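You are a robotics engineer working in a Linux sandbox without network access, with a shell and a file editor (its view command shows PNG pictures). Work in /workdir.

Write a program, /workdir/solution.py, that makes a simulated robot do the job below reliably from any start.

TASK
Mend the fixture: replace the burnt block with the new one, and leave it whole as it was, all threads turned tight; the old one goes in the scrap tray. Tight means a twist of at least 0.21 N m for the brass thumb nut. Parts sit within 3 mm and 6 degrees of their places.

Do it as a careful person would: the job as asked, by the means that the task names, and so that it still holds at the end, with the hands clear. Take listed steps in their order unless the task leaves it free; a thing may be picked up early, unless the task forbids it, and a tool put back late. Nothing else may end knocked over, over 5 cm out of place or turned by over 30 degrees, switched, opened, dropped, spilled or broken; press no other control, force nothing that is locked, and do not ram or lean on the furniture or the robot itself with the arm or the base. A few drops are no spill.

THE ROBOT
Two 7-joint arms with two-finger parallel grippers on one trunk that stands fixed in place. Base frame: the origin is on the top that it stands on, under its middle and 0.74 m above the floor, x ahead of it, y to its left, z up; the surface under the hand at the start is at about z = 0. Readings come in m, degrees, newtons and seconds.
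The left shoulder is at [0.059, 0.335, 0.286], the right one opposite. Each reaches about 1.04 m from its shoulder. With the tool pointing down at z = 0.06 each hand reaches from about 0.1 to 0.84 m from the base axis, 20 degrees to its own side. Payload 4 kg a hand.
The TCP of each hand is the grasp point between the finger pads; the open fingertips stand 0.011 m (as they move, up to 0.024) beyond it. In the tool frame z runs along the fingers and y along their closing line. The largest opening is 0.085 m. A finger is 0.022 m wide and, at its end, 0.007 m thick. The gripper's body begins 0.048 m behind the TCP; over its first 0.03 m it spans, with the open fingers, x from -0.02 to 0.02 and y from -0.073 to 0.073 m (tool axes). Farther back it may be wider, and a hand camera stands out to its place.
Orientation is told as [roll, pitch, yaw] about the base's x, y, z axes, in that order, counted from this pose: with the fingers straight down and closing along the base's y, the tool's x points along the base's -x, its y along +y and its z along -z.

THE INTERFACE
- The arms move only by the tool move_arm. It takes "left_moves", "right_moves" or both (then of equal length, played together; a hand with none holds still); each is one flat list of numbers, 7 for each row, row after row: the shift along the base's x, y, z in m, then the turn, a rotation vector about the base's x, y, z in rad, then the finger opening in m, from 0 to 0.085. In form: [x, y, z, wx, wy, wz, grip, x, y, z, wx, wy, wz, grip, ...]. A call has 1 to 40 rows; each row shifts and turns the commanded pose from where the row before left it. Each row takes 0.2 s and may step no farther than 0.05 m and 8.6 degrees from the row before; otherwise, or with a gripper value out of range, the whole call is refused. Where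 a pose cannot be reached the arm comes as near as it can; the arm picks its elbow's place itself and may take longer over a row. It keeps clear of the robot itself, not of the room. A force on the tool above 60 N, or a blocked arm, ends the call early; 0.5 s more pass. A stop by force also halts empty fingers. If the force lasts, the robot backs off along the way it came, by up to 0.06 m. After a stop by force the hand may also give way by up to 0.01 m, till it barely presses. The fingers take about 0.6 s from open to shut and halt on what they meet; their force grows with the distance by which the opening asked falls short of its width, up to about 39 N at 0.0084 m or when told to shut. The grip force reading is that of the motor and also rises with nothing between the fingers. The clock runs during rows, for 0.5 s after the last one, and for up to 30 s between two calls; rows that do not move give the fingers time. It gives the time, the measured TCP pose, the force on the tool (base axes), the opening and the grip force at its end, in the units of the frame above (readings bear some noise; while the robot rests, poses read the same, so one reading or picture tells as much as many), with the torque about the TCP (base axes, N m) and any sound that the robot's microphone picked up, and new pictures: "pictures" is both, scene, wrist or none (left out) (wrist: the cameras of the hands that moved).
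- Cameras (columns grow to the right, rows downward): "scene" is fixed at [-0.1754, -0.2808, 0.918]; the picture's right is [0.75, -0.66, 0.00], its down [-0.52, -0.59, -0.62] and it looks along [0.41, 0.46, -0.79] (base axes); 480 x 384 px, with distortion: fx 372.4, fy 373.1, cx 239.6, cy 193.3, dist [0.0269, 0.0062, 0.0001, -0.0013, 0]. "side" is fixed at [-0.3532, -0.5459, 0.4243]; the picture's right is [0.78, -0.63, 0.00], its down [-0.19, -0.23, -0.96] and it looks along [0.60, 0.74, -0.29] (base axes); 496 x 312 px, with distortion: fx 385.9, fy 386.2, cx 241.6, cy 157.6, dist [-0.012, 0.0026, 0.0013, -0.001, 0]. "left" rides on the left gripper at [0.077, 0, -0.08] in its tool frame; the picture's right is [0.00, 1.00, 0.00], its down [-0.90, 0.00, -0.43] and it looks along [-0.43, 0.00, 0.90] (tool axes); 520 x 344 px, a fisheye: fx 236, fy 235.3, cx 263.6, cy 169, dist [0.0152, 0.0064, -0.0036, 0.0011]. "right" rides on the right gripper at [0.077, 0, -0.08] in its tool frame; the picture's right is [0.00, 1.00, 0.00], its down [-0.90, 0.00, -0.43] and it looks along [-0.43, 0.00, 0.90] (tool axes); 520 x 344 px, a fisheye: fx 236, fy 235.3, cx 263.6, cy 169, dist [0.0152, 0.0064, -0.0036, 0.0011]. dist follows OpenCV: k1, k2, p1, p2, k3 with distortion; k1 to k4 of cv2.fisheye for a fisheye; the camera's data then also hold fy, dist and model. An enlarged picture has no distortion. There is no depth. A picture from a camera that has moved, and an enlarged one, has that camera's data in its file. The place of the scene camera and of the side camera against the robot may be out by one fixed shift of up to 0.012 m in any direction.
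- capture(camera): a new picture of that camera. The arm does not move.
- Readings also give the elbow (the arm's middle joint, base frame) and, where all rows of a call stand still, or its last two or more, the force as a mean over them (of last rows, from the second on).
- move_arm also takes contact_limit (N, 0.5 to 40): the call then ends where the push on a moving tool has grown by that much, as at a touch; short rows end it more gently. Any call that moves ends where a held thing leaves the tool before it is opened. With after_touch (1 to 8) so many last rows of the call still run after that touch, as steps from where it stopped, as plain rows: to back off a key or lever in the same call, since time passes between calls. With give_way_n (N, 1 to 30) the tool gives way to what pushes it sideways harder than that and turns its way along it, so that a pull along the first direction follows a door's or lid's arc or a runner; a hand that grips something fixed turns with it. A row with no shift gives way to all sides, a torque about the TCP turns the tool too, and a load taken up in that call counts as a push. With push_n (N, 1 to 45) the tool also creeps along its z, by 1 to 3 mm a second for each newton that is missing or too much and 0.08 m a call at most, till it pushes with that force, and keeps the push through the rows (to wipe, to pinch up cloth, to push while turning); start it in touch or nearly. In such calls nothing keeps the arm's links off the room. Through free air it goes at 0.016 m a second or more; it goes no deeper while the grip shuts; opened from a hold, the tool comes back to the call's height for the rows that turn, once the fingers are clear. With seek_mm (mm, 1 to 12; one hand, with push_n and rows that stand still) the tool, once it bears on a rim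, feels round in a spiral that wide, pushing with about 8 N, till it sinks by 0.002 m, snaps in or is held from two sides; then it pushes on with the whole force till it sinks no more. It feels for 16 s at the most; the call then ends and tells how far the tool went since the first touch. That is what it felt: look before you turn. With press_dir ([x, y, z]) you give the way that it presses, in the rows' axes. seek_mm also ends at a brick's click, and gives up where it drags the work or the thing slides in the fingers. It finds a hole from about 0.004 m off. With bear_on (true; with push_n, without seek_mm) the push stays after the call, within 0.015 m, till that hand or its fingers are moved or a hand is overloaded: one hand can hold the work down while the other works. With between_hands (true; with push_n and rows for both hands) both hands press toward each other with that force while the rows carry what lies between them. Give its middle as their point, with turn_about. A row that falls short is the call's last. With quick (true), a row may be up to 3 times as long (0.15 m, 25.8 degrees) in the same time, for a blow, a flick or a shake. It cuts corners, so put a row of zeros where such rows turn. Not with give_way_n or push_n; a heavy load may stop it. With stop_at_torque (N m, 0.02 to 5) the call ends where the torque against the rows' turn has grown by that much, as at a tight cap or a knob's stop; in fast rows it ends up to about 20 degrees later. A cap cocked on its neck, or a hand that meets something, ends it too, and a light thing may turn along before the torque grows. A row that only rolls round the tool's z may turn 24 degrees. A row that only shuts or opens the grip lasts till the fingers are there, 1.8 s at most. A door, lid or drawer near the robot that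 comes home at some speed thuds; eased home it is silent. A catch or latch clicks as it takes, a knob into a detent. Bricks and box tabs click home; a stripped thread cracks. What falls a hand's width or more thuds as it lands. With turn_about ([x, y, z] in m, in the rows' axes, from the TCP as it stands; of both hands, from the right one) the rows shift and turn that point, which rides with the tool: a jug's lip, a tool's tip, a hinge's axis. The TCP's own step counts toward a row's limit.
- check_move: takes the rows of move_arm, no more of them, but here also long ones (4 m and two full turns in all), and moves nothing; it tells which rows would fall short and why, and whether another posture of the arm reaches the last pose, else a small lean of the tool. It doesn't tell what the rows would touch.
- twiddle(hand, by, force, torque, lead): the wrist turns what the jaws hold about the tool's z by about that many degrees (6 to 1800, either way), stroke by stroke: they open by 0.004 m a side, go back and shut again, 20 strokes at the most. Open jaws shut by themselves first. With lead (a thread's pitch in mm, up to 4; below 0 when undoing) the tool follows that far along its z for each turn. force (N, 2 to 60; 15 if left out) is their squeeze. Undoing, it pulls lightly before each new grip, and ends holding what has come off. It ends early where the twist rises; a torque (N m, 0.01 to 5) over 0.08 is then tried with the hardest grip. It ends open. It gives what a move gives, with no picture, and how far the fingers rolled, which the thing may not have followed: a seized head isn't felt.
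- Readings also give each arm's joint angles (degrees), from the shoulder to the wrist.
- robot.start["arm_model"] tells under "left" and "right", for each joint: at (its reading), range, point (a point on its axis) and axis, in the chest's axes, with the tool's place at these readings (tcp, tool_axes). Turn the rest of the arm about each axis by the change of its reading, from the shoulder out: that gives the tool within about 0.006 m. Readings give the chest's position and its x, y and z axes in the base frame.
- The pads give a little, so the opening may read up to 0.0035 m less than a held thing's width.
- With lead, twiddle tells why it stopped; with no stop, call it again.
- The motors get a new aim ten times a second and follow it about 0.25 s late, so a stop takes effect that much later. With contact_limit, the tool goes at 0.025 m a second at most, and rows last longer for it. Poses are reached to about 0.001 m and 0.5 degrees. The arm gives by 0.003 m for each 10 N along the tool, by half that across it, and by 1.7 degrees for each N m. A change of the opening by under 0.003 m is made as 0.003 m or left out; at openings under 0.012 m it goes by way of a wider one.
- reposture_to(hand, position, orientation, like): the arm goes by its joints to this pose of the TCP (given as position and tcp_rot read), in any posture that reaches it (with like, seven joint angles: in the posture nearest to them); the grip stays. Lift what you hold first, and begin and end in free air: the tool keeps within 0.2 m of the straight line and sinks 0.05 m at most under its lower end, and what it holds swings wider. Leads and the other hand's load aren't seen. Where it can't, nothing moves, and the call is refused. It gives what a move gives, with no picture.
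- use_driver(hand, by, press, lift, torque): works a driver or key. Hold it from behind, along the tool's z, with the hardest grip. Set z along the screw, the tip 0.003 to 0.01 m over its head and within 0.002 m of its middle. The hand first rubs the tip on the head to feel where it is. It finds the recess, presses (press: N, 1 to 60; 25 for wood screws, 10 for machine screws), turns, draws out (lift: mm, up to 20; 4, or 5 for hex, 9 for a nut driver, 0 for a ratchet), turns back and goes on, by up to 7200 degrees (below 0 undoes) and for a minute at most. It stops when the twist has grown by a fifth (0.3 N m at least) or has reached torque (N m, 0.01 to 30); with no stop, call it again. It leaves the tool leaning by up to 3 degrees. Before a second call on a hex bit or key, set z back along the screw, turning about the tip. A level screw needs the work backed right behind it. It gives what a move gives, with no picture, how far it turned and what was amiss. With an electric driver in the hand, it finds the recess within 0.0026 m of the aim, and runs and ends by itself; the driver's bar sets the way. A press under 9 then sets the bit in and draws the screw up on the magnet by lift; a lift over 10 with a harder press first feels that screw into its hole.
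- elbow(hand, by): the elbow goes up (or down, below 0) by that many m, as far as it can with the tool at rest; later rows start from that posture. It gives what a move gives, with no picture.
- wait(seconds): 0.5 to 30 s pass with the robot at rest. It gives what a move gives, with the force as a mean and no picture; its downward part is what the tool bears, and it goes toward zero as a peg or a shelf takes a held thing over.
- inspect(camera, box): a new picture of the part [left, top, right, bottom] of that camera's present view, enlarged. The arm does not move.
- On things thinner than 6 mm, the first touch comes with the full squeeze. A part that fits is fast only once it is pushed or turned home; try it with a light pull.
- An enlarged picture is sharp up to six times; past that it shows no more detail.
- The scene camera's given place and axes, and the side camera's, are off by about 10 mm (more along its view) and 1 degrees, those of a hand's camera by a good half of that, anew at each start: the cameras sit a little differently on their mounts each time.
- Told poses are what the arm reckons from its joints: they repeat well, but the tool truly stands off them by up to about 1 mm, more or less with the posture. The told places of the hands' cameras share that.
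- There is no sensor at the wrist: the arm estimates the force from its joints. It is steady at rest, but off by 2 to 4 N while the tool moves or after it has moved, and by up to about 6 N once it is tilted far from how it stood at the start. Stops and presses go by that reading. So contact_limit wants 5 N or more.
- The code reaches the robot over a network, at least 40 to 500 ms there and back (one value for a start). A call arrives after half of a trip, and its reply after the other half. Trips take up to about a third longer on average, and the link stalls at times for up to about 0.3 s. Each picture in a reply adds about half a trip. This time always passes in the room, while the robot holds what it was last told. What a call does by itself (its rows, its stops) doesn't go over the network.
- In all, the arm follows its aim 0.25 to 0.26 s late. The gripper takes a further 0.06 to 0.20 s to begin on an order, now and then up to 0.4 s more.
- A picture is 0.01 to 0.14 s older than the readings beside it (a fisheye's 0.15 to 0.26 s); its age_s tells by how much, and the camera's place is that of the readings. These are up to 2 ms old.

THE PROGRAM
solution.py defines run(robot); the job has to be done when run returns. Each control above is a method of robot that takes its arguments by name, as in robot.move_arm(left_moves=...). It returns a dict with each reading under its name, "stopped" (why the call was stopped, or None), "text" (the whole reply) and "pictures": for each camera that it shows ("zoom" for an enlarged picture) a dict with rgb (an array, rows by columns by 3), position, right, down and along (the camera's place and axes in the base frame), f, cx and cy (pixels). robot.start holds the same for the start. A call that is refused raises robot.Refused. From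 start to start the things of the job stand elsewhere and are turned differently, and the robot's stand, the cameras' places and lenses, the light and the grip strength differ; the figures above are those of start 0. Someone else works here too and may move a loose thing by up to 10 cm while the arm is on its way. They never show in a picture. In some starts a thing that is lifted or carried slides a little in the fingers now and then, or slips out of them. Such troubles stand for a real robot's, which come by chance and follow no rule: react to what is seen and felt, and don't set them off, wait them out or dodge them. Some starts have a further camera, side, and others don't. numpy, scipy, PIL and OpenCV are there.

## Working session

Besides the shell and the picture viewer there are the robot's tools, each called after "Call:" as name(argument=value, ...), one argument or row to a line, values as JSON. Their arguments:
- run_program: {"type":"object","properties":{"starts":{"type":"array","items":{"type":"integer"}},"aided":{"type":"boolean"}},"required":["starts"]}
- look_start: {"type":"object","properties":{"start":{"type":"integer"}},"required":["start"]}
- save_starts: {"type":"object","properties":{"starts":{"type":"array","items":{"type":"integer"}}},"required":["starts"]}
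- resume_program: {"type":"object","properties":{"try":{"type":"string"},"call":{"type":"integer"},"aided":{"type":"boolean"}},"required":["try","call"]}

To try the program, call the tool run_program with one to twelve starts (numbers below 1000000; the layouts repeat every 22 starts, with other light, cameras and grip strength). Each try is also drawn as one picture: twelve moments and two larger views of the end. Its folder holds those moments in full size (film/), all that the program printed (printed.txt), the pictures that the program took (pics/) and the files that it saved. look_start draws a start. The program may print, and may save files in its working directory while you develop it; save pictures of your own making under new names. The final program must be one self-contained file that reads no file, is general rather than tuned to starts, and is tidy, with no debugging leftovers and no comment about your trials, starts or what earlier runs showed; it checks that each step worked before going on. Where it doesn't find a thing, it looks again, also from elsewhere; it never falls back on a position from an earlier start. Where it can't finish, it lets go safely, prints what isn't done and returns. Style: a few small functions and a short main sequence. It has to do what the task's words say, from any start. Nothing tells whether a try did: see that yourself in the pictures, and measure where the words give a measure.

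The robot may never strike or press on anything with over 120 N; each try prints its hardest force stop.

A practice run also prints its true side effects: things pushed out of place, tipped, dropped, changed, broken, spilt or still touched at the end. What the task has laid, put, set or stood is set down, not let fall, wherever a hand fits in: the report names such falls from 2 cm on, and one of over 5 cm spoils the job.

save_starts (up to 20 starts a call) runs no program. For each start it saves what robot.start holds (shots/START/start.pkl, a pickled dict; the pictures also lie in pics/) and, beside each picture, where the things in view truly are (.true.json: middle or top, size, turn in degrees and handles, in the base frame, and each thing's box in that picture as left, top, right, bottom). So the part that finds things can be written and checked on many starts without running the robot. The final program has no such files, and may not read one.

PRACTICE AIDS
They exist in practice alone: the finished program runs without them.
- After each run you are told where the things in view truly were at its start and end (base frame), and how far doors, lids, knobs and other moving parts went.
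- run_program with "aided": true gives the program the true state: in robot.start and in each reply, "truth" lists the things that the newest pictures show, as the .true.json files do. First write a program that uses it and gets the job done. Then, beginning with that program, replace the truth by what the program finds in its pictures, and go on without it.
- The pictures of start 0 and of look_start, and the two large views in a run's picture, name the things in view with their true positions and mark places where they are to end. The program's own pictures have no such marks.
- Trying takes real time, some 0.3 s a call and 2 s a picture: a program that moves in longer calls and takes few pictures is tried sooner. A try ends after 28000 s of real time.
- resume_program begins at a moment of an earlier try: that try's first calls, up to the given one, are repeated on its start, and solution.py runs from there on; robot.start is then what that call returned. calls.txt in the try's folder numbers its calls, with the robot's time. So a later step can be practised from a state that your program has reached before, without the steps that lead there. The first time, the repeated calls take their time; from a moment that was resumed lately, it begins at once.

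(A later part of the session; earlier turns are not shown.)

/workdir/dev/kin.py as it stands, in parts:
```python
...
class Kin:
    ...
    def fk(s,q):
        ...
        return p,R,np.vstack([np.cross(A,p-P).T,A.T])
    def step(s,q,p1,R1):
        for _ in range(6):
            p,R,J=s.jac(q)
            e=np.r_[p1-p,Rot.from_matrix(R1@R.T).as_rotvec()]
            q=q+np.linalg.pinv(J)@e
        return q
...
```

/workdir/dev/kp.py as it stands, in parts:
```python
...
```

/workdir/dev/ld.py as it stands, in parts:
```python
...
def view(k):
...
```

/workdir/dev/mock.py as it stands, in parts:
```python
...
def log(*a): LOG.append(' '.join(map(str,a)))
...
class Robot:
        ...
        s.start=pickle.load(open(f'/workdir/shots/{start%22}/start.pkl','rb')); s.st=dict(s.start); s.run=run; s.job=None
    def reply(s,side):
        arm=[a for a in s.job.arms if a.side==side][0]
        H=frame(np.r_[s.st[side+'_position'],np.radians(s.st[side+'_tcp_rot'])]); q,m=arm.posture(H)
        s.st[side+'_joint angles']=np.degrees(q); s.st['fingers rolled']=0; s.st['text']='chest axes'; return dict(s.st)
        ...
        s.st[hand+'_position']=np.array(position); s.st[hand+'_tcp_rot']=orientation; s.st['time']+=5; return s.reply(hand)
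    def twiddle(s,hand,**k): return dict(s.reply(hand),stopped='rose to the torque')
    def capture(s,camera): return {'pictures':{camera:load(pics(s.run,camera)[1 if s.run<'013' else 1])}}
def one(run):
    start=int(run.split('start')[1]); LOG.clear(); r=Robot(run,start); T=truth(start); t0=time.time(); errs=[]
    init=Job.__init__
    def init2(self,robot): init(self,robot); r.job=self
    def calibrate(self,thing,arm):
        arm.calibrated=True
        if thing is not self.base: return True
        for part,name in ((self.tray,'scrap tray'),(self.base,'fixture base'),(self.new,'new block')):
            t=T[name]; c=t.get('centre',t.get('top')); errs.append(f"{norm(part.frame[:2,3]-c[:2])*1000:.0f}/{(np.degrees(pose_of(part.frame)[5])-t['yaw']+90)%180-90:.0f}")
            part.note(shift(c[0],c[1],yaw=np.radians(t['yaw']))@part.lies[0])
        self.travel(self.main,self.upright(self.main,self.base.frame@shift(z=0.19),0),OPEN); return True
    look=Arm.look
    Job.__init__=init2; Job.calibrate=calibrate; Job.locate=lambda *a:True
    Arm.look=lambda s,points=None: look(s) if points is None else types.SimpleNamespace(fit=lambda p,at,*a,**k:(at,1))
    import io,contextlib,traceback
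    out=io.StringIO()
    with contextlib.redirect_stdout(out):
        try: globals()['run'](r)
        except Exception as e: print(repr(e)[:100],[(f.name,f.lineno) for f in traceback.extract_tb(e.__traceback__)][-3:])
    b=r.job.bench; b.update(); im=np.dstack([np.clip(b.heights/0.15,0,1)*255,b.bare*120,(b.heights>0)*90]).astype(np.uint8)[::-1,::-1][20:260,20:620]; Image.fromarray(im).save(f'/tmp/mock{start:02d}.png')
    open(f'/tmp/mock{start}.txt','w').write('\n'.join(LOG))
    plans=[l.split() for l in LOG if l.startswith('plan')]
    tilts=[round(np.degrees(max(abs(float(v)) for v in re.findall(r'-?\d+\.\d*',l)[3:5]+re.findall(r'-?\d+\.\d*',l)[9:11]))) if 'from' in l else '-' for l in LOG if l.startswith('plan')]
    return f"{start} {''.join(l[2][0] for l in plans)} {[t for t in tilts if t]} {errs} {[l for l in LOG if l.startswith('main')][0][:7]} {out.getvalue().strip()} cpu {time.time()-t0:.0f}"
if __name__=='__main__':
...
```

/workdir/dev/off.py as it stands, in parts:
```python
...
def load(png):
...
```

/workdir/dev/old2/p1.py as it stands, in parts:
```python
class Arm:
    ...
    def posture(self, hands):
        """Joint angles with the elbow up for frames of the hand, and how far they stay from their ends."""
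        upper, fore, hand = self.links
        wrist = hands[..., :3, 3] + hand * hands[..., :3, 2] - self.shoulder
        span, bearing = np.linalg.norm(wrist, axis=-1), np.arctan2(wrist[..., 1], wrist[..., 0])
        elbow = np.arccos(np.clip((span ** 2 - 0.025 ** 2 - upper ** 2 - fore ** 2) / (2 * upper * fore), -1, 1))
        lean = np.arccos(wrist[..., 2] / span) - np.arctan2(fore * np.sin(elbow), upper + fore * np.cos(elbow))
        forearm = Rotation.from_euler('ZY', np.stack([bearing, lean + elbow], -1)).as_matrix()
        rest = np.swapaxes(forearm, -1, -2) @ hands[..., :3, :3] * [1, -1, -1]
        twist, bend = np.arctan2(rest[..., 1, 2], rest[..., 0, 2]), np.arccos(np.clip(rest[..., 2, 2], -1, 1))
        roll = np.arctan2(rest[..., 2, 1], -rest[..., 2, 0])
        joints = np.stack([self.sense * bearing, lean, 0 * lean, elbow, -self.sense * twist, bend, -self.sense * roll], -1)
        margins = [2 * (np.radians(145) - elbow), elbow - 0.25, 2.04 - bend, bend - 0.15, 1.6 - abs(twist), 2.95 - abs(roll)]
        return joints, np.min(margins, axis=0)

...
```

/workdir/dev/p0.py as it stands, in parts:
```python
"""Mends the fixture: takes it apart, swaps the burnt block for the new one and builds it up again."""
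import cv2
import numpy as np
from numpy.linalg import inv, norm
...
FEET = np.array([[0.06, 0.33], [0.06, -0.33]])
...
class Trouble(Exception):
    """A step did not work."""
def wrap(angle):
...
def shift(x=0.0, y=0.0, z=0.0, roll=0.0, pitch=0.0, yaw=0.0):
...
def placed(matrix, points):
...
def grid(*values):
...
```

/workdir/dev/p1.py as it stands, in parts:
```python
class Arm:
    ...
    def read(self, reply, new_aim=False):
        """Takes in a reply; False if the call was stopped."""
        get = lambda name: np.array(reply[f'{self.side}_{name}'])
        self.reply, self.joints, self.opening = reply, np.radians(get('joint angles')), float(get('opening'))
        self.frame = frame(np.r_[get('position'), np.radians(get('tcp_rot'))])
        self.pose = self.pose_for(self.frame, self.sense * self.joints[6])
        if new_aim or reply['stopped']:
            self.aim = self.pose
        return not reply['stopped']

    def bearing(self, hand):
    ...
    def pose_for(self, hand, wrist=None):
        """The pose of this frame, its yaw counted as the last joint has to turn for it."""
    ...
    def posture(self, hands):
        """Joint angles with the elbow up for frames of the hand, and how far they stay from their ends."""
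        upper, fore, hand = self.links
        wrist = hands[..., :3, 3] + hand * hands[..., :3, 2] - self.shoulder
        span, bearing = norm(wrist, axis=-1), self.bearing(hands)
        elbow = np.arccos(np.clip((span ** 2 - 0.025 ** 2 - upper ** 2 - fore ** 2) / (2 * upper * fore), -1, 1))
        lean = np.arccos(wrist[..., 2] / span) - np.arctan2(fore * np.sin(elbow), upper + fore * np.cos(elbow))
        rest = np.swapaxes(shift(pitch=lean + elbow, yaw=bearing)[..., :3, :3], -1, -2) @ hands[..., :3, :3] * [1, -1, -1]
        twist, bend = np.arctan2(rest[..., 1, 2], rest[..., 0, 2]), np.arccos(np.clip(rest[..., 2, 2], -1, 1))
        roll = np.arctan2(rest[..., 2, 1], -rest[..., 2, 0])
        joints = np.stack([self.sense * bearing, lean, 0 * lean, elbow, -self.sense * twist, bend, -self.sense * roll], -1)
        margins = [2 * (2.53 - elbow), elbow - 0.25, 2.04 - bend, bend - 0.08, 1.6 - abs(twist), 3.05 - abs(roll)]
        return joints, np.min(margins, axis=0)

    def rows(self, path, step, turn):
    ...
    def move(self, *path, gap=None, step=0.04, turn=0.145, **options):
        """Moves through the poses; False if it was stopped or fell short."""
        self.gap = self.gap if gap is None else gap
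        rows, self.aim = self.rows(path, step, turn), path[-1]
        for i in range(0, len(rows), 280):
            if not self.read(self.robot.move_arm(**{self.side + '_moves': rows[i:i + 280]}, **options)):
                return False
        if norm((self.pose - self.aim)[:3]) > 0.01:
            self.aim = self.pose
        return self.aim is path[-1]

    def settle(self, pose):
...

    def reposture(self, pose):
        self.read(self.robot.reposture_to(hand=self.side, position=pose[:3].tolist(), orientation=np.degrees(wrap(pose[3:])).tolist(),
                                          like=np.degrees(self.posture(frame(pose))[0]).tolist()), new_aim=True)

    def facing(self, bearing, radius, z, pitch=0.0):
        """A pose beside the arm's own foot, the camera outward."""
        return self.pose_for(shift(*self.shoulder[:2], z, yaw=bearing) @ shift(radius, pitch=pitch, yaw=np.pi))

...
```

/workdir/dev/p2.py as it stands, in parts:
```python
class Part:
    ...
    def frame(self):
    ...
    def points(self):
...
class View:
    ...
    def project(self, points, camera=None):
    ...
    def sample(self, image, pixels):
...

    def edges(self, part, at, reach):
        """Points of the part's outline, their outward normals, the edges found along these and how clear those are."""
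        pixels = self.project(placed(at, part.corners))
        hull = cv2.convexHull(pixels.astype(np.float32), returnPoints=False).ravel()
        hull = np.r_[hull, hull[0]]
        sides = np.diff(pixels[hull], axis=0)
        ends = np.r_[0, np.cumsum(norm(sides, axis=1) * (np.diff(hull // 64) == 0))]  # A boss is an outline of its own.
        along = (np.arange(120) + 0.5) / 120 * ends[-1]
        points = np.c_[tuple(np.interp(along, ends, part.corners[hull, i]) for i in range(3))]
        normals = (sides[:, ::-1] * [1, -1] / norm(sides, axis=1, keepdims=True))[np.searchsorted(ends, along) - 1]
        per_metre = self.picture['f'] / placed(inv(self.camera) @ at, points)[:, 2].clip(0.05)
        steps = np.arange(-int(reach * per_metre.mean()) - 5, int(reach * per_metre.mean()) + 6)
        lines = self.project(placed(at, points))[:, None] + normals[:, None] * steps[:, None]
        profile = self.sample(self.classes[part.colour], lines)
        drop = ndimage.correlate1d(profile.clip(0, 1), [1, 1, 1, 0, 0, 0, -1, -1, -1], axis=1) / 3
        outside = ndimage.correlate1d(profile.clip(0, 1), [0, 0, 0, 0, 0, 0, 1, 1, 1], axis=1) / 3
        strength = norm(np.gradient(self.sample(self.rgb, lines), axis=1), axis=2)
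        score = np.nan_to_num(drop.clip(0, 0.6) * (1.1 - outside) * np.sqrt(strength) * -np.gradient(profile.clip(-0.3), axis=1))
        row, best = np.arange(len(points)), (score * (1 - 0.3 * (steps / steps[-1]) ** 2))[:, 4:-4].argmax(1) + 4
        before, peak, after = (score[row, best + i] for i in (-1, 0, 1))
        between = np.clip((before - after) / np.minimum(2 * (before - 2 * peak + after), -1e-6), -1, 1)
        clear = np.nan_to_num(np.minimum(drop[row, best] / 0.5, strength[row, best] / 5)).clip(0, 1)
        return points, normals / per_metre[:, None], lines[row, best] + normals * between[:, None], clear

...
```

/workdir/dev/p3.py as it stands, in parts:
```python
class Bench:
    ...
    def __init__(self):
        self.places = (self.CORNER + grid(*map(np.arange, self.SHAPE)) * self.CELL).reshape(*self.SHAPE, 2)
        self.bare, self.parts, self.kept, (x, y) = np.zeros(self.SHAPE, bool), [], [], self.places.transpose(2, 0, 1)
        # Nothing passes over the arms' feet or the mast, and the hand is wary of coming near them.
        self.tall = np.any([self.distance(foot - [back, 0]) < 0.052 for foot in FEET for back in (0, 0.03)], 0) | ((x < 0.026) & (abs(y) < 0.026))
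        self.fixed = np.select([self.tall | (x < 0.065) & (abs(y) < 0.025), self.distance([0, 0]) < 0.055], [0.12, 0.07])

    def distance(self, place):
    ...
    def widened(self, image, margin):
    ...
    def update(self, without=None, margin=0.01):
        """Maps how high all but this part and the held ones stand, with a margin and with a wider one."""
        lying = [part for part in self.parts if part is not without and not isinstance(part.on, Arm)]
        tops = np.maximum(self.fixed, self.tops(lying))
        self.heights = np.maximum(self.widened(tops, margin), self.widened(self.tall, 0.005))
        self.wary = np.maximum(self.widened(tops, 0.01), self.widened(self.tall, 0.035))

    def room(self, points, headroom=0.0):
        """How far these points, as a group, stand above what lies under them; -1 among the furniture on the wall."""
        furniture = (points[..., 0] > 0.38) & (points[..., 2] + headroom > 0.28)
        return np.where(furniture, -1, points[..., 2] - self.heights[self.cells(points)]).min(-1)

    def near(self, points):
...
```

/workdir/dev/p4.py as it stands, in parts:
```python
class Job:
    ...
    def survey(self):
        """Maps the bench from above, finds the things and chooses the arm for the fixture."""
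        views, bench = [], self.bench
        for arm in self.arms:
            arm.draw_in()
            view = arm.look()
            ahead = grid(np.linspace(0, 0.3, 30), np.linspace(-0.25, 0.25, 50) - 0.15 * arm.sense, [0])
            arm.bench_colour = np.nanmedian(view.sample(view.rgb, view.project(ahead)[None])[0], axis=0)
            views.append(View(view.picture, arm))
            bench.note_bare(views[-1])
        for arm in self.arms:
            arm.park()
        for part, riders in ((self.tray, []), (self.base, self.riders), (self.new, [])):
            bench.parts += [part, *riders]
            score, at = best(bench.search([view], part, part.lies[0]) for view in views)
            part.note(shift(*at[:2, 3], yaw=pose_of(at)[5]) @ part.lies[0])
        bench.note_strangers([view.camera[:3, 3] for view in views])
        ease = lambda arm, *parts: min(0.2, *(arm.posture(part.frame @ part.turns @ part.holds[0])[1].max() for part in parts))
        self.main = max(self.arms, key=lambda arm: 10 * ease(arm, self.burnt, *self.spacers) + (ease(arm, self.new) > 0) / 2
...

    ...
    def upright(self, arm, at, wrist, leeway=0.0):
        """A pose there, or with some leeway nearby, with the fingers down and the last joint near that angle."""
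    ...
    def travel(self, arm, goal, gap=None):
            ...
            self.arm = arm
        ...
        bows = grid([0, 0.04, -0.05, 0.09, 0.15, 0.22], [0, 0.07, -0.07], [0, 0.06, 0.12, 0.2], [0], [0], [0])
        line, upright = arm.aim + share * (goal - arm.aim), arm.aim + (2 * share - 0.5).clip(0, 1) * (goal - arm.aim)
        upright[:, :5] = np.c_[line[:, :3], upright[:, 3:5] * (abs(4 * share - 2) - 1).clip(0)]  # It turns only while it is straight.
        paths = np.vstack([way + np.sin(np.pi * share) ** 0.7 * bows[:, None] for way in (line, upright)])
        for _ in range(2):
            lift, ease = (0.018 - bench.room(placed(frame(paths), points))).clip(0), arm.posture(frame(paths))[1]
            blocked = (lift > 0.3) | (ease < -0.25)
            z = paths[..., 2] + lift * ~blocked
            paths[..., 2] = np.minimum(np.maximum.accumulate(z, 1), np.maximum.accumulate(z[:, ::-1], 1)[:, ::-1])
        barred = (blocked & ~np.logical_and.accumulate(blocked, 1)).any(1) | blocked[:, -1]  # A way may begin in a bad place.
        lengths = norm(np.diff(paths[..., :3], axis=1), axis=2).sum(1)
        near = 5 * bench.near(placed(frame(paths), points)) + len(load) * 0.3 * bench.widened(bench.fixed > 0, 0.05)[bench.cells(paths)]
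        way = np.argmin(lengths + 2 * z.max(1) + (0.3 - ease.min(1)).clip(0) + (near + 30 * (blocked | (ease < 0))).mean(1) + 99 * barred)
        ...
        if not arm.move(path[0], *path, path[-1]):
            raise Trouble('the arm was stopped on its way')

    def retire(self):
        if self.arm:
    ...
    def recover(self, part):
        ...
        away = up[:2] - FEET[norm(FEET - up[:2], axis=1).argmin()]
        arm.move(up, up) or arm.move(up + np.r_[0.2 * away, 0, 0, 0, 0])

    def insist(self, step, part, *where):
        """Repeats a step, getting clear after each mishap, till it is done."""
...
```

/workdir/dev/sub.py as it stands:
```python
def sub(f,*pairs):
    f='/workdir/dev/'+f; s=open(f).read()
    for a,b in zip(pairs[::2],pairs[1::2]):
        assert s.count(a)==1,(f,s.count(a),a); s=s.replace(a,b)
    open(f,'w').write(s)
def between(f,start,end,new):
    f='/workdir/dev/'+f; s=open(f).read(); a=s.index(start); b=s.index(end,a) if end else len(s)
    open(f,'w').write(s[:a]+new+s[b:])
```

```bash
cd /workdir; python3 - <<'E'
import sys; sys.path.insert(0,'dev')
from sub import *
between('mock.py','    def reply(s,side):','    def twiddle','''        from kin import Kin
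        s.kin={h:Kin(s.start,h) for h in ('left','right')}; s.q={h:np.radians(s.start[h+'_joint angles']) for h in s.kin}; s.events=[]; s.front=0.382 if start%22 in (6,12,18) else 0.432
    def reply(s,side,text=''):
        s.st[side+'_joint angles']=np.degrees(s.q[side]); s.st['text']='chest axes'+text; return dict(s.st)
    def check(s,side,q):
        k=s.kin[side]; P=k.fk(q)[2]; e,w=P[3],P[5]; out=[]
        over=(q<k.lim[:,0])|(q>k.lim[:,1])
        if over.any(): out.append(f'LIMIT{over.argmax()+1}')
        line=np.vstack([np.linspace(P[1],e,12),np.linspace(e,w,12)])
        if ((abs(line[:,1])<0.025)&(line[:,0]<0.005)).any(): out.append('MAST')
        if ((line[:,0]>s.front-0.05)&(line[:,2]>0.25)&(line[:,2]<0.65)).any(): out.append('CAB')
        if line[12:,2].min()<0.15 or e[2]<0.4: out.append('LOW')
        if (norm(line[:,:2]-FEET[1 if side=='left' else 0],axis=1)<0.11).any(): out.append('COL')
        return out
    def move_arm(s,**k):
        side='left' if 'left_moves' in k else 'right'; rows=np.reshape(k[side+'_moves'],(-1,7)); assert len(rows)<=40
        assert (norm(rows[:,:3],axis=1)<=0.05).all() and (norm(rows[:,3:6],axis=1)<=0.15).all(), rows
        R=Rotation.from_euler('xyz',s.st[side+'_tcp_rot'],degrees=True); p=np.array(s.st[side+'_position']); text=''; K=s.kin[side]
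        for r in rows:
            R1,p1=Rotation.from_rotvec(r[3:6])*R,p+r[:3]
            q=K.step(s.q[side],p1,R1.as_matrix()@np.diag([-1.,1,-1]),2) if r[:6].any() else s.q[side]
            bad=s.check(side,q) if s.job.main else []
            if bad:
                s.events.append(bad[0]); log('EVENT',bad,side,p1.round(3),R1.as_euler('xyz',degrees=True).round(),np.degrees(q).round()); text='out of reach'; break
            R,p,s.q[side]=R1,p1,q
        s.st[side+'_position']=p; s.st[side+'_tcp_rot']=R.as_euler('xyz',degrees=True); s.st['time']+=0.2*len(rows)+0.8
        s.st[side+'_opening']=rows[-1,6]+0.008
        return s.reply(side,text)
    def reposture_to(s,hand,position,orientation,like):
        s.q[hand]=s.kin[hand].step(np.radians(like),np.array(position),Rotation.from_euler('xyz',orientation,degrees=True).as_matrix()@np.diag([-1.,1,-1]))
        s.st[hand+'_position']=np.array(position); s.st[hand+'_tcp_rot']=orientation; s.st['time']+=5; return s.reply(hand)
''')
sub('mock.py','{errs} {[l','{errs} {r.events[:5]} {[l')
sub('kin.py','def step(s,q,p1,R1):\n        for _ in range(6):','def step(s,q,p1,R1,n=6):\n        for _ in range(n):')
sub('p1.py',"""        if new_aim or reply['stopped']:
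            self.aim = self.pose
        return not reply['stopped']
""","""        stopped = reply['stopped'] or 'out of reach' in reply['text']
        if new_aim or stopped:
            self.aim = self.pose
        return not stopped
""",'''"""Takes in a reply; False if the call was stopped."""''','''"""Takes in a reply; False if the call was stopped or fell short."""''',
"""        for i in range(0, len(rows), 280):
            if not self.read(self.robot.move_arm(**{self.side + '_moves': rows[i:i + 280]}, **options)):
                return False
        if norm((self.pose - self.aim)[:3]) > 0.01:
            self.aim = self.pose
        return self.aim is path[-1]
""","""        return all(self.read(self.robot.move_arm(**{self.side + '_moves': rows[i:i + 280]}, **options)) for i in range(0, len(rows), 280))
""")
sub('p4.py',"""            ahead = grid(np.linspace(0, 0.3, 30), np.linspace(-0.25, 0.25, 50) - 0.15 * arm.sense, [0])
            arm.bench_colour = np.nanmedian(view.sample(view.rgb, view.project(ahead)[None])[0], axis=0)
""","""            arm.bench_colour = view.commonest(grid(np.linspace(-0.03, 0.3, 20), np.linspace(-0.35, 0.35, 50) - 0.25 * arm.sense, [0]))
""")
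sub('p2.py',"""    def edges(self, part, at, reach):""","""    def commonest(self, points):
        \"\"\"The colour that most of these points have.\"\"\"
        colours = self.sample(self.rgb, self.project(points)[None])[0]
        tints = np.log(colours + 6) - 0.85 * np.log(colours + 6).mean(1, keepdims=True)
        alike = norm(tints[:, None] - tints, axis=2) < 0.03
        return np.median(colours[alike[alike.sum(1).argmax()]], axis=0)

    def edges(self, part, at, reach):""")
E
grep -c "out of reach" runs/025_*/log.txt | tr '\n' ' '; python3 -c "
import pickle; print(pickle.load(open('/workdir/shots/0/start.pkl','rb')).keys())"; python3 dev/mock.py 026_start41 026_start35 026_start31 026_start38 | cut -c1-250
```

```text
runs/025_start22/log.txt:0 runs/025_start23/log.txt:0 runs/025_start25/log.txt:0 runs/025_start26/log.txt:0 runs/025_start27/log.txt:0 runs/025_start28/log.txt:0 runs/025_start29/log.txt:0 runs/025_start32/log.txt:0 runs/025_start33/log.txt:0 runs/025_start34/log.txt:0 runs/025_start36/log.txt:0 runs/025_start40/log.txt:0 dict_keys(['stopped', 'text', 'time', 'left_position', 'left_tcp_rot', 'left_force', 'left_wrist_torque', 'left_opening', 'left_gripper_force', 'left_joint angles', 'left_elbow', 'right_position', 'right_tcp_rot', 'right_force', 'right_wrist_torque', 'right_opening', 'right_gripper_force', 'right_joint angles', 'right_elbow', 'chest position', 'chest axes', 'pictures', 'arm_model'])
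41 llrrrrrrrrrrrrrr [15, 15] ['3/2', '6/2', '5/-7'] [] main ri t 1699.5999999999851 troubles [] cpu 34
35 llrrrrrrrrrrrrrrrrr [] ['9/2', '5/3', '7/3'] ['MAST', 'MAST', 'MAST', 'MAST', 'MAST'] main ri The fixture is not mended: the arm was stopped on its way
t 969.5999999999951 troubles ['the arm was stopped on its way', 'the arm was stopped on its way', 'the nest plate did not go down', 'the arm was stopped on its way', 'the nest plate did not go down', 'the arm was stopped on its way', 'the nest plate 
31 llrrrrrrrrrrrrrr [15] ['7/2', '16/-2', '10/-0'] [] main ri t 2228.200000000013 troubles [] cpu 35
38 llrrrrrrrrrrrrrr [] ['23/-0', '19/2', '19/1'] [] main ri t 1851.5999999999885 troubles [] cpu 35
```

```bash
cd /workdir; python3 - <<'E'
exec(open('/workdir/dev/ld.py').read())
from kin import Kin
st=pickle.load(open('/workdir/shots/0/start.pkl','rb')); K=Kin(st,'right'); a=Job(types.SimpleNamespace(start=st)).arms[1]; rng=np.random.default_rng(0); D=np.diag([-1.,1,-1])
door=a.door(shift(0.1,0.1)); rows=[]
for _ in range(500):
    H=shift(rng.uniform(-0.08,0.2),rng.uniform(-0.05,0.25),rng.uniform(0.02,0.22),yaw=rng.uniform(0,6.28))@shift(pitch=rng.choice([0,0,0,0.26,-0.26,0.52,-0.52]))
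    qm,e=a.posture(H)
    if e<0.05: continue
    q=K.step(a.posture(frame(door))[0],door[:3],frame(door)[:3,:3]@D)
    for p in np.linspace(door,a.pose_for(H),30): q=K.step(q,p[:3],frame(p)[:3,:3]@D,2)
    P=K.fk(q)[2]; line=np.vstack([np.linspace(P[1],P[3],40),np.linspace(P[3],P[5],40)]); k=abs(line[:,1])<0.025
    if k.any(): rows.append([line[k,0].min(),qm[0],qm[6],qm[4],qm[1],P[5][1]])
A=np.array(rows); A=A[abs(A[:,0])<0.06]
for cols in ([1,2],[1,2,3]):
    X=np.c_[A[:,cols],np.ones(len(A))]; c=np.linalg.lstsq(X,A[:,0],rcond=None)[0]; print(len(A),c/c[0],c[0],np.percentile(A[:,0]-X@c,[1,10,50,90,99]))
k=A[:,5]>0.08; X=np.c_[A[k][:,[1,2]],np.ones(k.sum())]; c=np.linalg.lstsq(X,A[k,0],rcond=None)[0]; print(c/c[0],c[0],np.percentile(A[k,0]-X@c,[1,10,50,90,99]))
E
```

```text
139 [ 1.    -0.021 -1.788] -0.3128529123864971 [-0.034 -0.016  0.001  0.015  0.039]
139 [ 1.    -0.022  0.03  -1.793] -0.30891574184091347 [-0.034 -0.017  0.     0.014  0.037]
[ 1.    -0.035 -1.814] -0.29671016837193404 [-0.023 -0.013  0.001  0.011  0.027]
```

```bash
cd /workdir; grep -m3 -B3 EVENT /tmp/mock35.txt | cut -c1-150; python3 - <<'E'
exec(open('/workdir/dev/ld.py').read())
from kin import Kin
st=pickle.load(open('/workdir/shots/0/start.pkl','rb')); K=Kin(st,'right'); a=Job(types.SimpleNamespace(start=st)).arms[1]; rng=np.random.default_rng(0); D=np.diag([-1.,1,-1])
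door=a.door(shift(0.1,0.1)); rows=[]
for _ in range(900):
    H=shift(rng.uniform(-0.08,0.15),rng.uniform(0.05,0.25),rng.uniform(0.02,0.22),yaw=rng.uniform(0,6.28))@shift(pitch=rng.choice([0,0,0,0.26,-0.26,0.52,-0.52]))
    qm,e=a.posture(H)
    if e<0.05: continue
    q=K.step(a.posture(frame(door))[0],door[:3],frame(door)[:3,:3]@D)
    for p in np.linspace(door,a.pose_for(H),30): q=K.step(q,p[:3],frame(p)[:3,:3]@D,2)
    P=K.fk(q)[2]; line=np.vstack([np.linspace(P[1],P[3],40),np.linspace(P[3],P[5],40)]); k=abs(line[:,1])<0.025
    if k.any(): rows.append([line[k,0].min(),qm[0],qm[6],qm[4],qm[1],P[5][1],q[0],q[6]])
A=np.array(rows); np.save('/tmp/cross.npy',A); bad=A[:,0]<0.008
X=np.c_[A[:,[2,3]],np.ones(len(A))]; print('j1 swing',np.linalg.lstsq(X,A[:,6]-A[:,1],rcond=None)[0], bad.mean())
for c in (0,0.04,0.06,0.08,0.1,0.13):
    s=A[:,1]-c*A[:,2]; t=np.percentile(s[bad],2); print(c,t.round(2),(s[~bad]>t).mean().round(2))
E
```

```text
   r 547 890.3999999999949 [219.  119.   99.4] [  0.   0. 100.] F [0. 0. 0.] T 0.0 o 74.0 0.0 q [  92   39   34   98  -27   51 -127] 
   r 548 891.3999999999949 [219.  119.   99.4] [  0.   0. 100.] F [0. 0. 0.] T 0.0 o 51.0 0.0 q [  92   39   34   98  -27   51 -127] 
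   r 549 892.5999999999949 [219.  119.  175.4] [  0.   0. 100.] F [0. 0. 0.] T 0.0 o 51.0 0.0 q [  94   33   37   93  -22   62 -131] 
EVENT ['MAST'] right [0.062 0.13  0.087] [  0.   0. 116.] [ 109.   38.   29.  102.  -24.   46. -132.]
--
   r 551 897.5999999999949 [ 71.1 128.  172.1] [  0.      0.    113.333] F [0. 0. 0.] T 0.0 o 51.0 0.0 q [ 111   30   34   97  -19   59 -137] 
== bring nest plate 897.5999999999949
plan 74 right from [0.07 0.13 0.17 0.   0.   1.98] to [0.06 0.17 0.02 0.   0.   2.09]
EVENT ['MAST'] right [0.065 0.168 0.069] [  0.   0. 120.] [ 106.   43.   27.   95.  -25.   48. -128.]
--
== bring nest plate 901.3999999999949
plan 74 right from [0.07 0.16 0.16 0.   0.   2.09] to [0.06 0.13 0.02 0.   0.   2.09]
   r 554 903.7999999999948 [ 65.  132.5  67.3] [  0.   0. 120.] F [0. 0. 0.] T 0.0 o 51.0 0.0 q [ 107   40   27  102  -25   44 -127] 
EVENT ['MAST'] right [0.065 0.133 0.034] [  0.   0. 120.] [ 106.   43.   25.  103.  -27.   39. -125.]
j1 swing [-0.054 -0.013 -0.106] 0.231990231990232
0 1.72 0.11
0.04 1.72 0.16
0.06 1.69 0.23
0.08 1.64 0.33
0.1 1.59 0.41
0.13 1.52 0.51
```

```bash
cd /workdir; python3 - <<'E'
import numpy as np
np.set_printoptions(suppress=True,precision=3,linewidth=200)
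A=np.load('/tmp/swing.npy'); 
k=(A[:,0]>65)&(A[:,1]>22)&(abs(A[:,9])<90)&(A[:,15]<35)
for s in np.unique(A[:,16]):
    B=A[k&(A[:,16]==s)]
    if len(B)<100: continue
    d=B[:,7]-B[:,0]; X=np.c_[B[:,6],np.ones(len(B))]; c=np.linalg.lstsq(X,d,rcond=None)[0]; print(int(s),len(B),c,np.percentile(d-X@c,[2,98]),'max j1',B[:,7].max(), 'res of -.15', np.percentile(d+0.15*B[:,6],[2,50,98]).round())
E
```

```text
22 1225 [-0.069 -7.024] [-5.826  6.583] max j1 107.0 res of -.15 [-13.  -7.   1.]
23 137 [ -0.154 -21.049] [-10.757  46.174] max j1 115.0 res of -.15 [-32. -30.  25.]
27 609 [-0.141 -6.521] [-8.201  7.651] max j1 110.0 res of -.15 [-15.  -8.   1.]
28 489 [-0.144 -2.324] [-10.619   4.374] max j1 114.0 res of -.15 [-13.  -2.   2.]
30 270 [-0.129 -3.097] [-7.643  6.993] max j1 113.0 res of -.15 [-12.  -2.   4.]
31 111 [-0.107  4.94 ] [-18.955  39.338] max j1 124.0 res of -.15 [-11.   7.  49.]
32 737 [-0.119 -9.006] [-13.827   8.58 ] max j1 133.0 res of -.15 [-23.  -8.   0.]
33 1505 [-0.093  6.83 ] [-20.429  10.827] max j1 110.0 res of -.15 [-13.  14.  19.]
34 690 [-0.158 -0.497] [-8.517  5.583] max j1 110.0 res of -.15 [-9.  1.  5.]
35 820 [-0.071  1.438] [-30.545  40.944] max j1 122.0 res of -.15 [-28.  -6.  55.]
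37 827 [-0.139  6.034] [-13.922   6.672] max j1 121.0 res of -.15 [-9.  8. 13.]
38 391 [-0.118 -2.986] [-12.517   2.996] max j1 112.0 res of -.15 [-17.  -4.   3.]
41 395 [ -0.091 -23.414] [-8.49  17.358] max j1 94.0 res of -.15 [-31. -24.  -1.]
54 624 [-0.137  0.338] [-10.146   1.165] max j1 105.0 res of -.15 [-9.  1.  2.]
```

```bash
cd /workdir; python3 - <<'E'
import sys; sys.path.insert(0,'dev')
from sub import *
sub('mock.py',"""        s.q[hand]=s.kin[hand].step(np.radians(like)""","""        q0,p0=s.q[hand],np.array(s.st[hand+'_position'])
        s.q[hand]=s.kin[hand].step(np.radians(like)""","""        s.st[hand+'_position']=np.array(position); s.st[hand+'_tcp_rot']=orientation""","""        if norm(p0-position)<0.002 and s.job.main:
            d=s.kin[hand].fk((q0+s.q[hand])/2)[0]-p0; s.dev.append(norm(d)); log('recentre',np.degrees(q0).round(),(d*1000).round(1))
            if norm(d)>0.015: s.events.append('DEV'); log('EVENT DEV')
        s.st[hand+'_position']=np.array(position); s.st[hand+'_tcp_rot']=orientation""","s.events=[];","s.events=[]; s.dev=[0];","{r.events[:5]}","{r.events[:5]} rc {len(r.dev)} {max(r.dev)*1000:.0f}")
sub('p1.py',"""    def facing(self,""",'''    def tuck(self):
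        """Brings the elbow back up where it has swung aside."""
        with suppress(self.robot.Refused):
            if abs(self.joints[2]) > 0.3:
                self.reposture(self.aim)

    def facing(self,''',
"""        margins = [2 * (2.53 - elbow), elbow - 0.25, 2.04 - bend, bend - 0.08, 1.6 - abs(twist), 3.05 - abs(roll)]
""","""        mast = 4 * (1.74 - joints[..., 0]) + 20 * (0.3 - self.sense * wrist[..., 1]).clip(0)
        margins = [2 * (2.53 - elbow), elbow - 0.25, 2.04 - bend, bend - 0.08, 1.6 - abs(twist), 3.05 - abs(roll), mast]
""")
sub('p0.py','import cv2\n','from contextlib import suppress\n\nimport cv2\n')
sub('p3.py',"""self.distance(foot - [back, 0]) < 0.052 for foot in FEET for back in (0, 0.03)], 0) | ((x < 0.026) & (abs(y) < 0.026))
""","""self.distance(foot - [back, 0]) < 0.049 for foot in FEET for back in (0, 0.03)], 0) | ((x < 0.031) & (abs(y) < 0.031))
        # The arms' shoulders and the furniture on the wall overhang the bench.
        self.ceiling = np.select([np.minimum(*map(self.distance, FEET)) < 0.062, x > 0.38], [0.23, 0.28], 9)
""","np.maximum(self.widened(tops, margin), self.widened(self.tall, 0.005))","np.maximum(self.widened(tops * ~self.tall, margin), self.tall)",
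"self.widened(self.tall, 0.035)","self.widened(self.tall, 0.038)",
"""-1 among the furniture on the wall.\"\"\"
        furniture = (points[..., 0] > 0.38) & (points[..., 2] + headroom > 0.28)
        return np.where(furniture, -1, points[..., 2] - self.heights[self.cells(points)]).min(-1)
""","""-1 if they meet an overhang.\"\"\"
        cells, z = self.cells(points), points[..., 2]
        return np.where(z + headroom > self.ceiling[cells], -1, z - self.heights[cells]).min(-1)
""")
sub('p4.py',"""            lift, ease = (0.018 - bench.room(placed(frame(paths), points))).clip(0), arm.posture(frame(paths))[1]
""","""            lift, (joints, ease) = (0.018 - bench.room(placed(frame(paths), points))).clip(0), arm.posture(frame(paths))
""","""| blocked[:, -1]  # A way may begin in a bad place.
""","""| blocked[:, -1]  # A way may begin in a bad place.
        barred |= abs(np.diff(joints[..., 6])).max(1) > 3
""","""            raise Trouble('the arm was stopped on its way')
""","""            raise Trouble('the arm was stopped on its way')
        arm.tuck()
""","""        arm.move(up, up) or arm.move(up + np.r_[0.2 * away, 0, 0, 0, 0])
""","""        arm.move(up, up) or arm.move(up + np.r_[0.2 * away, 0, 0, 0, 0])
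        arm.tuck()
""")
E
cat > dev/all.txt <<'E'
025_start22 025_start23 026_start46 025_start25 025_start26 025_start27 025_start28 025_start29 026_start30 026_start31 025_start32 025_start33 025_start34 026_start35 025_start36 026_start37 026_start38 019_start17 025_start40 026_start41 012_start21
E
time python3 dev/mock.py $(cat dev/all.txt) | cut -c1-200 | sed 's/troubles \[\]//; s/\.[0-9]* / /'
```

```text
22 llrrrrrrrrrrrrrr [15, 15] ['8/2', '10/3', '8/6'] ['MAST', 'DEV'] rc 13 26 main ri t 2047 troubles ['the arm was stopped on its way'] cpu 32
23 llrrrrrrrrrrrrrr [15] ['5/2', '5/-1', '4/-0'] ['DEV'] rc 12 23 main ri t 1633  cpu 34
46 lllllllllllllll [15] ['18/1', '12/2', '11/-3'] ['DEV', 'DEV'] rc 9 20 main le t 2047  cpu 33
25 rrllllllllllllll [] ['4/2', '8/-2', '2/-1'] [] rc 11 4 main le t 1841  cpu 35
26 rrllllllllllllll [30] ['9/-2', '5/-3', '10/-3'] ['DEV'] rc 10 17 main le t 1806  cpu 35
27 llrrrrrrrrrrrrrr [] ['6/2', '2/-1', '4/7'] [] rc 11 6 main ri t 1729  cpu 31
28 rrrrrrrrrrrr [] ['10/-0', '8/-1', '8/6'] ['LIMIT7', 'LIMIT7'] rc 2 4 main ri The fixture is not mended: there is no clear way
t 90 troubles ['there is no clear way', 'the arm was stopped on its way', 'there is no clear way', 'there is no clear way', 'there is no clear way', 'there is no clear way', 'there is n
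29 llllllllllllll [15, 15] ['13/2', '22/1', '17/-2'] [] rc 7 12 main le t 1639  cpu 31
30 lllrrrrrrrrrrrrrr [15] ['6/2', '6/1', '22/-6'] ['LIMIT7'] rc 10 10 main ri t 1845 troubles ['the arm was stopped on its way'] cpu 36
31 llrrrrrrrrrrrrrr [15] ['7/2', '16/-2', '10/-0'] ['DEV'] rc 15 58 main ri t 2297  cpu 37
32 llllllllllllllll [15] ['18/-4', '11/2', '8/-2'] ['MAST'] rc 11 12 main le t 1899 troubles ['the arm was stopped on its way'] cpu 36
33 llllllllllllllll [15, 15] ['6/2', '17/-2', '9/3'] ['MAST', 'DEV', 'DEV', 'DEV'] rc 6 30 main le t 1481 troubles ['the arm was stopped on its way'] cpu 35
34 llrrrrrrrrrrrrrr [] ['5/2', '12/1', '7/0'] ['DEV', 'DEV', 'DEV', 'DEV', 'DEV'] rc 20 55 main ri t 2099  cpu 37
35 llrrrrrrrrrrrrrr [] ['9/2', '5/3', '7/3'] [] rc 6 6 main ri t 1572  cpu 37
36 llllllllllllll [] ['6/2', '9/0', '11/-7'] [] rc 6 14 main le t 1786  cpu 33
37 rrrrrrrrrrrrrrr [30] ['17/-0', '14/1', '11/0'] ['DEV'] rc 13 25 main ri t 1863  cpu 35
38 llrrrrrrrrrrrrrr [] ['23/-0', '19/2', '19/1'] ['DEV', 'DEV', 'DEV'] rc 15 45 main ri t 2026  cpu 36
17 rrrrrrrrrrrrrrr [30] ['17/2', '22/-2', '14/-5'] [] rc 3 10 main ri t 1678  cpu 35
40 rrllllllllllllll [] ['18/2', '4/1', '11/-1'] [] rc 9 13 main le t 1609  cpu 37
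41 llrrrrrrrrrrrrrr [15, 15] ['3/2', '6/2', '5/-7'] ['DEV', 'DEV'] rc 14 23 main ri t 1766  cpu 36
21 llrrrrrrrrrrrrrrrr [] ['11/2', '8/-1', '10/1'] ['MAST', 'DEV', 'MAST'] rc 11 61 main ri t 1421 troubles ['the arm was stopped on its way', 'the arm was stopped on its way'] cpu 40
real	6m14.615s
user	10m57.606s
sys	0m51.426s
```

```bash
cd /workdir; grep -h recentre /tmp/mock{31,34,38,21}.txt | sed 's/  */ /g; s/\. / /g' | awk 'NR%2' | head -24; grep -E "EVENT|TROUBLE|plan|==" /tmp/mock28.txt | head -12 | cut -c1-150; grep -B4 "EVENT \[" /tmp/mock30.txt | sed 's/  */ /g' | cut -c1-150
```

```text
recentre [ 71 41 -23 85 17 57 147.] [-0.8 3.6 -3.9]
recentre [ 40 43 -33 99 30 48 94.] [-6.9 -8.6 -8.3]
recentre [ 70 36 -19 78 12 69 76.] [-0.5 -1.6 -2.6]
recentre [ 75 24 18 131 -16 27 -29.] [-0.8 -2.2 -1.1]
recentre [ 90 43 83 138 -40 54 -97.] [-45.4 -33.9 -10.5]
recentre [ 61 36 -27 100 20 50 3.] [-1.5 -4.9 -4.8]
recentre [ 64 28 -21 94 11 60 11.] [-0.4 -1.6 -2.4]
recentre [ 24 40 -41 116 41 39 88.] [-14.3 -13.8 -10.5]
recentre [ 76 51 -36 89 36 52 122.] [ -1.5 -15.5 -11.6]
recentre [ 31 31 -20 122 20 30 115.] [-2.8 -2.5 -2 ]
recentre [ 46 34 -42 92 25 64 -16.] [ -4.1 -7.7 -11.4]
recentre [102 33 45 95 -25 63 29.] [ -0.4 -9.6 -12.2]
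recentre [ 52 16 23 129 -11 37 -111.] [-1.1 -1.1 -1.4]
recentre [ 66 44 -40 91 32 57 125.] [ -2.9 -12.9 -12.2]
recentre [ 27 24 -24 118 14 41 120.] [-1.9 -2.1 -2.4]
recentre [ 37 26 -22 113 14 43 114.] [-1.5 -2 -2.3]
recentre [ 47 17 -32 100 10 65 -4.] [-0.4 -1.5 -3.6]
recentre [ 97 38 29 112 -30 37 101.] [-0.4 9.4 -5.5]
recentre [ 99 21 29 103 -12 59 86.] [-0 -2.2 -3.5]
recentre [ 65 32 -21 88 12 62 -5.] [-0.6 -1.9 -2.8]
recentre [ 62 39 -26 94 20 53 -12.] [-1.6 -4.8 -4.9]
recentre [ 66 54 -60 85 48 69 121.] [ -7.1 -33.2 -29.3]
recentre [ 91 40 23 72 -15 70 -74.] [-0.1 -2.6 -3.8]
recentre [ 92 17 19 98 -6 66 -71.] [-0 -0.5 -1.3]
== bring new block 43.599999999999994
plan 1026 right from [-0.04 -0.11  0.03  0.    0.    1.8 ] to [0.2  0.24 0.03 0.   0.   0.52]
TROUBLE there is no clear way | new block [ -38 -107   27] lean 0 
== bring new block 66.0
plan 1026 right from [-0.04 -0.11  0.11  0.    0.    1.8 ] to [0.2  0.24 0.03 0.   0.   0.26]
EVENT ['LIMIT7'] right [ 0.019 -0.105  0.137] [ 0.  0. 95.] [105.   6.   5. 138.  -1.  35. 177.]
TROUBLE the arm was stopped on its way | new block [  -5 -109  116] lean 0 
== bring new block 74.2
plan 1026 right from [-0.01 -0.11  0.2   0.    0.    1.73] to [0.2  0.24 0.03 0.   0.   0.52]
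TROUBLE there is no clear way | new block [  -5 -109  183] lean 0 
== bring new block 75.4
plan 1026 right from [-0.01 -0.11  0.2   0.    0.    1.73] to [0.2  0.24 0.03 0.   0.   0.26]
 l 20 79.2 [ -5. -223. 31.9] [ 0. 0. -71.] F [0. 0. 0.] T 0.0 o 62.0 0.1 q [ 97 51 0 82 0 48 154] 
 l 21 80.4 [ -5. -223. 31.9] [ 0. 0. -71.] F [0. 0. 0.] T 0.0 o 62.0 0.1 q [ 97 51 0 82 0 48 154] 
 l 22 81.4 [ -5. -223. 31.9] [ 0. 0. -71.] F [0. 0. 0.] T 0.0 o 39.0 0.1 q [ 97 51 0 82 0 48 154] 
 l 23 82.4 [ -5. -223. 43.9] [ 0. 0. -71.] F [0. 0. 0.] T 0.0 o 39.0 0.1 q [ 97 49 0 82 0 49 154] 
EVENT ['LIMIT7'] left [0.31 0.325 0.081] [ 0. 0. 30.] [ 24. 20. 29. 141. -24. 23. 176.]
```

```bash
cd /workdir; python3 - <<'E'
import sys; sys.path.insert(0,'dev')
from sub import *
between('p1.py','    def reposture(self, pose):','    def facing','''    def reposture(self, pose, like=None):
        like = np.degrees(self.posture(frame(pose))[0] if like is None else like)
        self.read(self.robot.reposture_to(hand=self.side, position=pose[:3].tolist(), orientation=np.degrees(wrap(pose[3:])).tolist(),
                                          like=like.tolist()), new_aim=True)

    def tuck(self):
        """Where the elbow has swung aside, brings it back up, in steps so small that the hand stays in its place."""
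        pose = self.aim
        with suppress(self.robot.Refused):
            for like in np.linspace(self.joints, self.posture(frame(pose))[0], int(abs(self.joints[2]) / 0.35) + 1)[1:]:
                self.reposture(pose, like)

''')
sub('p1.py','3.05 - abs(roll)','2.95 - abs(roll)')
sub('p4.py',"""        line, upright = arm.aim + share * (goal - arm.aim), arm.aim + (2 * share - 0.5).clip(0, 1) * (goal - arm.aim)
        upright[:, :5] = np.c_[line[:, :3], upright[:, 3:5] * (abs(4 * share - 2) - 1).clip(0)]  # It turns only while it is straight.
        paths = np.vstack([way + np.sin(np.pi * share) ** 0.7 * bows[:, None] for way in (line, upright)])
""","""        paths = []
        for turned, tilted in ((share, 1), ((2 * share - 0.5).clip(0, 1), (abs(4 * share - 2) - 1).clip(0))):  # It may straighten to turn.
            ways = arm.aim + share * (goal - arm.aim) + np.sin(np.pi * share) ** 0.7 * bows[:, None]
            bearing = np.unwrap(np.arctan2(*(ways[..., :2] - arm.shoulder[:2]).T[::-1]).T)[..., None]
            ways[..., 3:] = arm.aim[3:] + turned * (goal - arm.aim)[3:]
            ways[..., 3:5] *= tilted
            ways[..., 5:] += bearing - bearing[:, :1] - turned * (bearing[:, -1:] - bearing[:, :1])
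            paths += list(ways)
        paths = np.array(paths)
""")
E
time python3 dev/mock.py 025_start28 026_start30 026_start31 025_start34 012_start21 025_start33 025_start22 025_start32 | cut -c1-200 | sed 's/troubles \[\]//; s/\.[0-9]* / /'
```

```text
28 llrrrrrrrrrrrrrr [15, 15, 15] ['10/-0', '8/-1', '8/6'] [] rc 11 11 main ri t 1789  cpu 35
30 lllrrrrrrrrrrrrrr [30] ['6/2', '6/1', '22/-6'] ['LIMIT7'] rc 9 8 main ri t 1845 troubles ['the arm was stopped on its way'] cpu 37
31 llrrrrrrrrrrrrrr [15] ['7/2', '16/-2', '10/-0'] [] rc 14 13 main ri t 2293  cpu 35
34 llrrrrrrrrrrrrrr [] ['5/2', '12/1', '7/0'] ['DEV', 'DEV'] rc 27 18 main ri t 2136  cpu 34
21 llrrrrrrrrrrrrrrr [] ['11/2', '8/-1', '10/1'] ['MAST'] rc 11 11 main ri t 1417 troubles ['the arm was stopped on its way'] cpu 35
33 llllllllllllllll [15, 15] ['6/2', '17/-2', '9/3'] ['MAST'] rc 10 8 main le t 1500 troubles ['the arm was stopped on its way'] cpu 34
22 llrrrrrrrrrrrrrr [15, 15] ['8/2', '10/3', '8/6'] ['MAST'] rc 14 9 main ri t 2051 troubles ['the arm was stopped on its way'] cpu 35
32 llllllllllllllll [15] ['18/-4', '11/2', '8/-2'] ['MAST'] rc 11 12 main le t 1903 troubles ['the arm was stopped on its way'] cpu 34
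real	2m20.507s
user	4m18.287s
sys	0m18.079s
```

```bash
cd /workdir; for s in 30 21 33 22 32; do echo $s; grep -E "EVENT \[|^plan|^==" /tmp/mock$s.txt | grep -B2 "EVENT \[" | sed 's/  */ /g' | cut -c1-150; done; grep -B1 "EVENT DEV" /tmp/mock34.txt | grep recentre; grep -c recentre /tmp/mock34.txt; grep -E "^plan" /tmp/mock34.txt | sed 's/  */ /g' | cut -c1-110
```

```text
30
== bring new block 43.199999999999996
plan 956 left from [-0. -0.22 0.03 0. 0. -1.24] to [0.31 0.33 0.03 0. 0. 0.52]
EVENT ['LIMIT7'] left [0.31 0.325 0.074] [ 0. 0. 30.] [ 23. 21. 28. 141. -27. 22. 179.]
21
== bring spacer 911.7999999999989
plan 32 right from [ 0.01 0.13 0.03 0. 0. -1.18] to [ 0.28 0.06 0.12 0. 0. -1.91]
EVENT ['MAST'] right [0.031 0.138 0.134] [ 0. 0. -61.] [110. 34. 25. 97. -17. 53. 41.]
33
== bring burnt block 820.0000000000017
plan 40 left from [ 0.19 -0.13 0.09 0. 0.26 -2.11] to [0.01 0.13 0.04 0. 0.26 3.14]
EVENT ['MAST'] left [ 0.163 -0.129 0.169] [ -0. 5. -124.] [ 114. 42. 59. 91. -32. 70. -105.]
22
plan 168 right from [0.25 0.32 0.18 0. 0. 0.24] to [0.05 0.17 0.03 0. 0. 0.79]
== undo thumb nut 559.6000000000022
EVENT ['MAST'] right [0.155 0.178 0.216] [ 0. 0. -175.] [110. 41. 57. 81. -34. 77. -47.]
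32
== bring new block 43.8
plan 532 left from [-0.01 -0.13 0.03 0. 0. 2.93] to [ 0.2 -0.27 0.03 0. 0. -2.88]
EVENT ['MAST'] left [-0.012 -0.132 0.134] [ 0. 0. 168.] [105. 32. 10. 97. -6. 51. -81.]
recentre [ 68.  48. -35.  94.  34.  50. 123.] [ -2.8 -13.4 -10.1]
recentre [ 66.  44. -40.  91.  32.  57. 125.] [ -2.9 -12.9 -12.2]
26
plan 44 left from [ 0.01 -0.13 0.03 0. 0. 1.1 ] to [ 0.31 -0.17 0.03 0. 0. 1.57]
plan 44 left from [ 0.01 -0.13 0.03 0. 0. 1.1 ] to [ 0.31 -0.17 0.03 0. 0. 1.57]
plan 28 right from [0.21 0.19 0.18 0. 0. 2.33] to [ 0.29 -0.03 0.03 0. 0. 0. ]
plan 4 right from [ 0.18 0.04 0.18 0. 0. -1.29] to [-0.01 0.18 0.03 0. 0. 1.18]
plan 92 right from [ 0.2 0.11 0.13 0. 0. -1.76] to [ 0.22 0.33 0.03 0. 0. -0.79]
plan 12 right from [ 0.18 0.04 0.12 0. 0. -0.98] to [ 0.31 -0.08 0.03 0. 0. 0. ]
plan 8 right from [0.21 0.19 0.12 0. 0. 0.2 ] to [ 0.17 -0.04 0.03 0. 0. 1.57]
plan 2 right from [ 0.2 0.11 0.1 0. 0. -1.76] to [0.06 0.17 0.02 0. 0. 1.05]
plan 40 right from [ 0.2 0.11 0.09 0. 0. -1.76] to [ 0.18 -0.13 0.04 0. 0. 3.14]
plan 2 right from [ 0.31 -0.17 0.04 0. 0. 1.57] to [ 0.2 0.11 0.09 0. 0. -1.76]
plan 2 right from [0.06 0.17 0.02 0. 0. 1.05] to [ 0.2 0.11 0.1 0. 0. -1.76]
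plan 32 right from [ 0.17 -0.04 0.03 0. -0. -2.36] to [ 0.21 0.19 0.12 0. 0. -2.16]
plan 32 right from [ 0.31 -0.08 0.03 -0. 0. -0. ] to [ 0.18 0.04 0.12 -0. 0. 0.59]
plan 2 right from [ 0.22 0.33 0.03 0. 0. -0.79] to [ 0.2 0.11 0.13 0. 0. -1.76]
plan 16 right from [ 0.29 -0.03 0.03 0. 0. 0. ] to [0.21 0.19 0.16 0. 0. 0.2 ]
plan 16 right from [-0.01 0.18 0.03 0. 0. 0.79] to [0.18 0.04 0.16 0. 0. 0.2 ]
```

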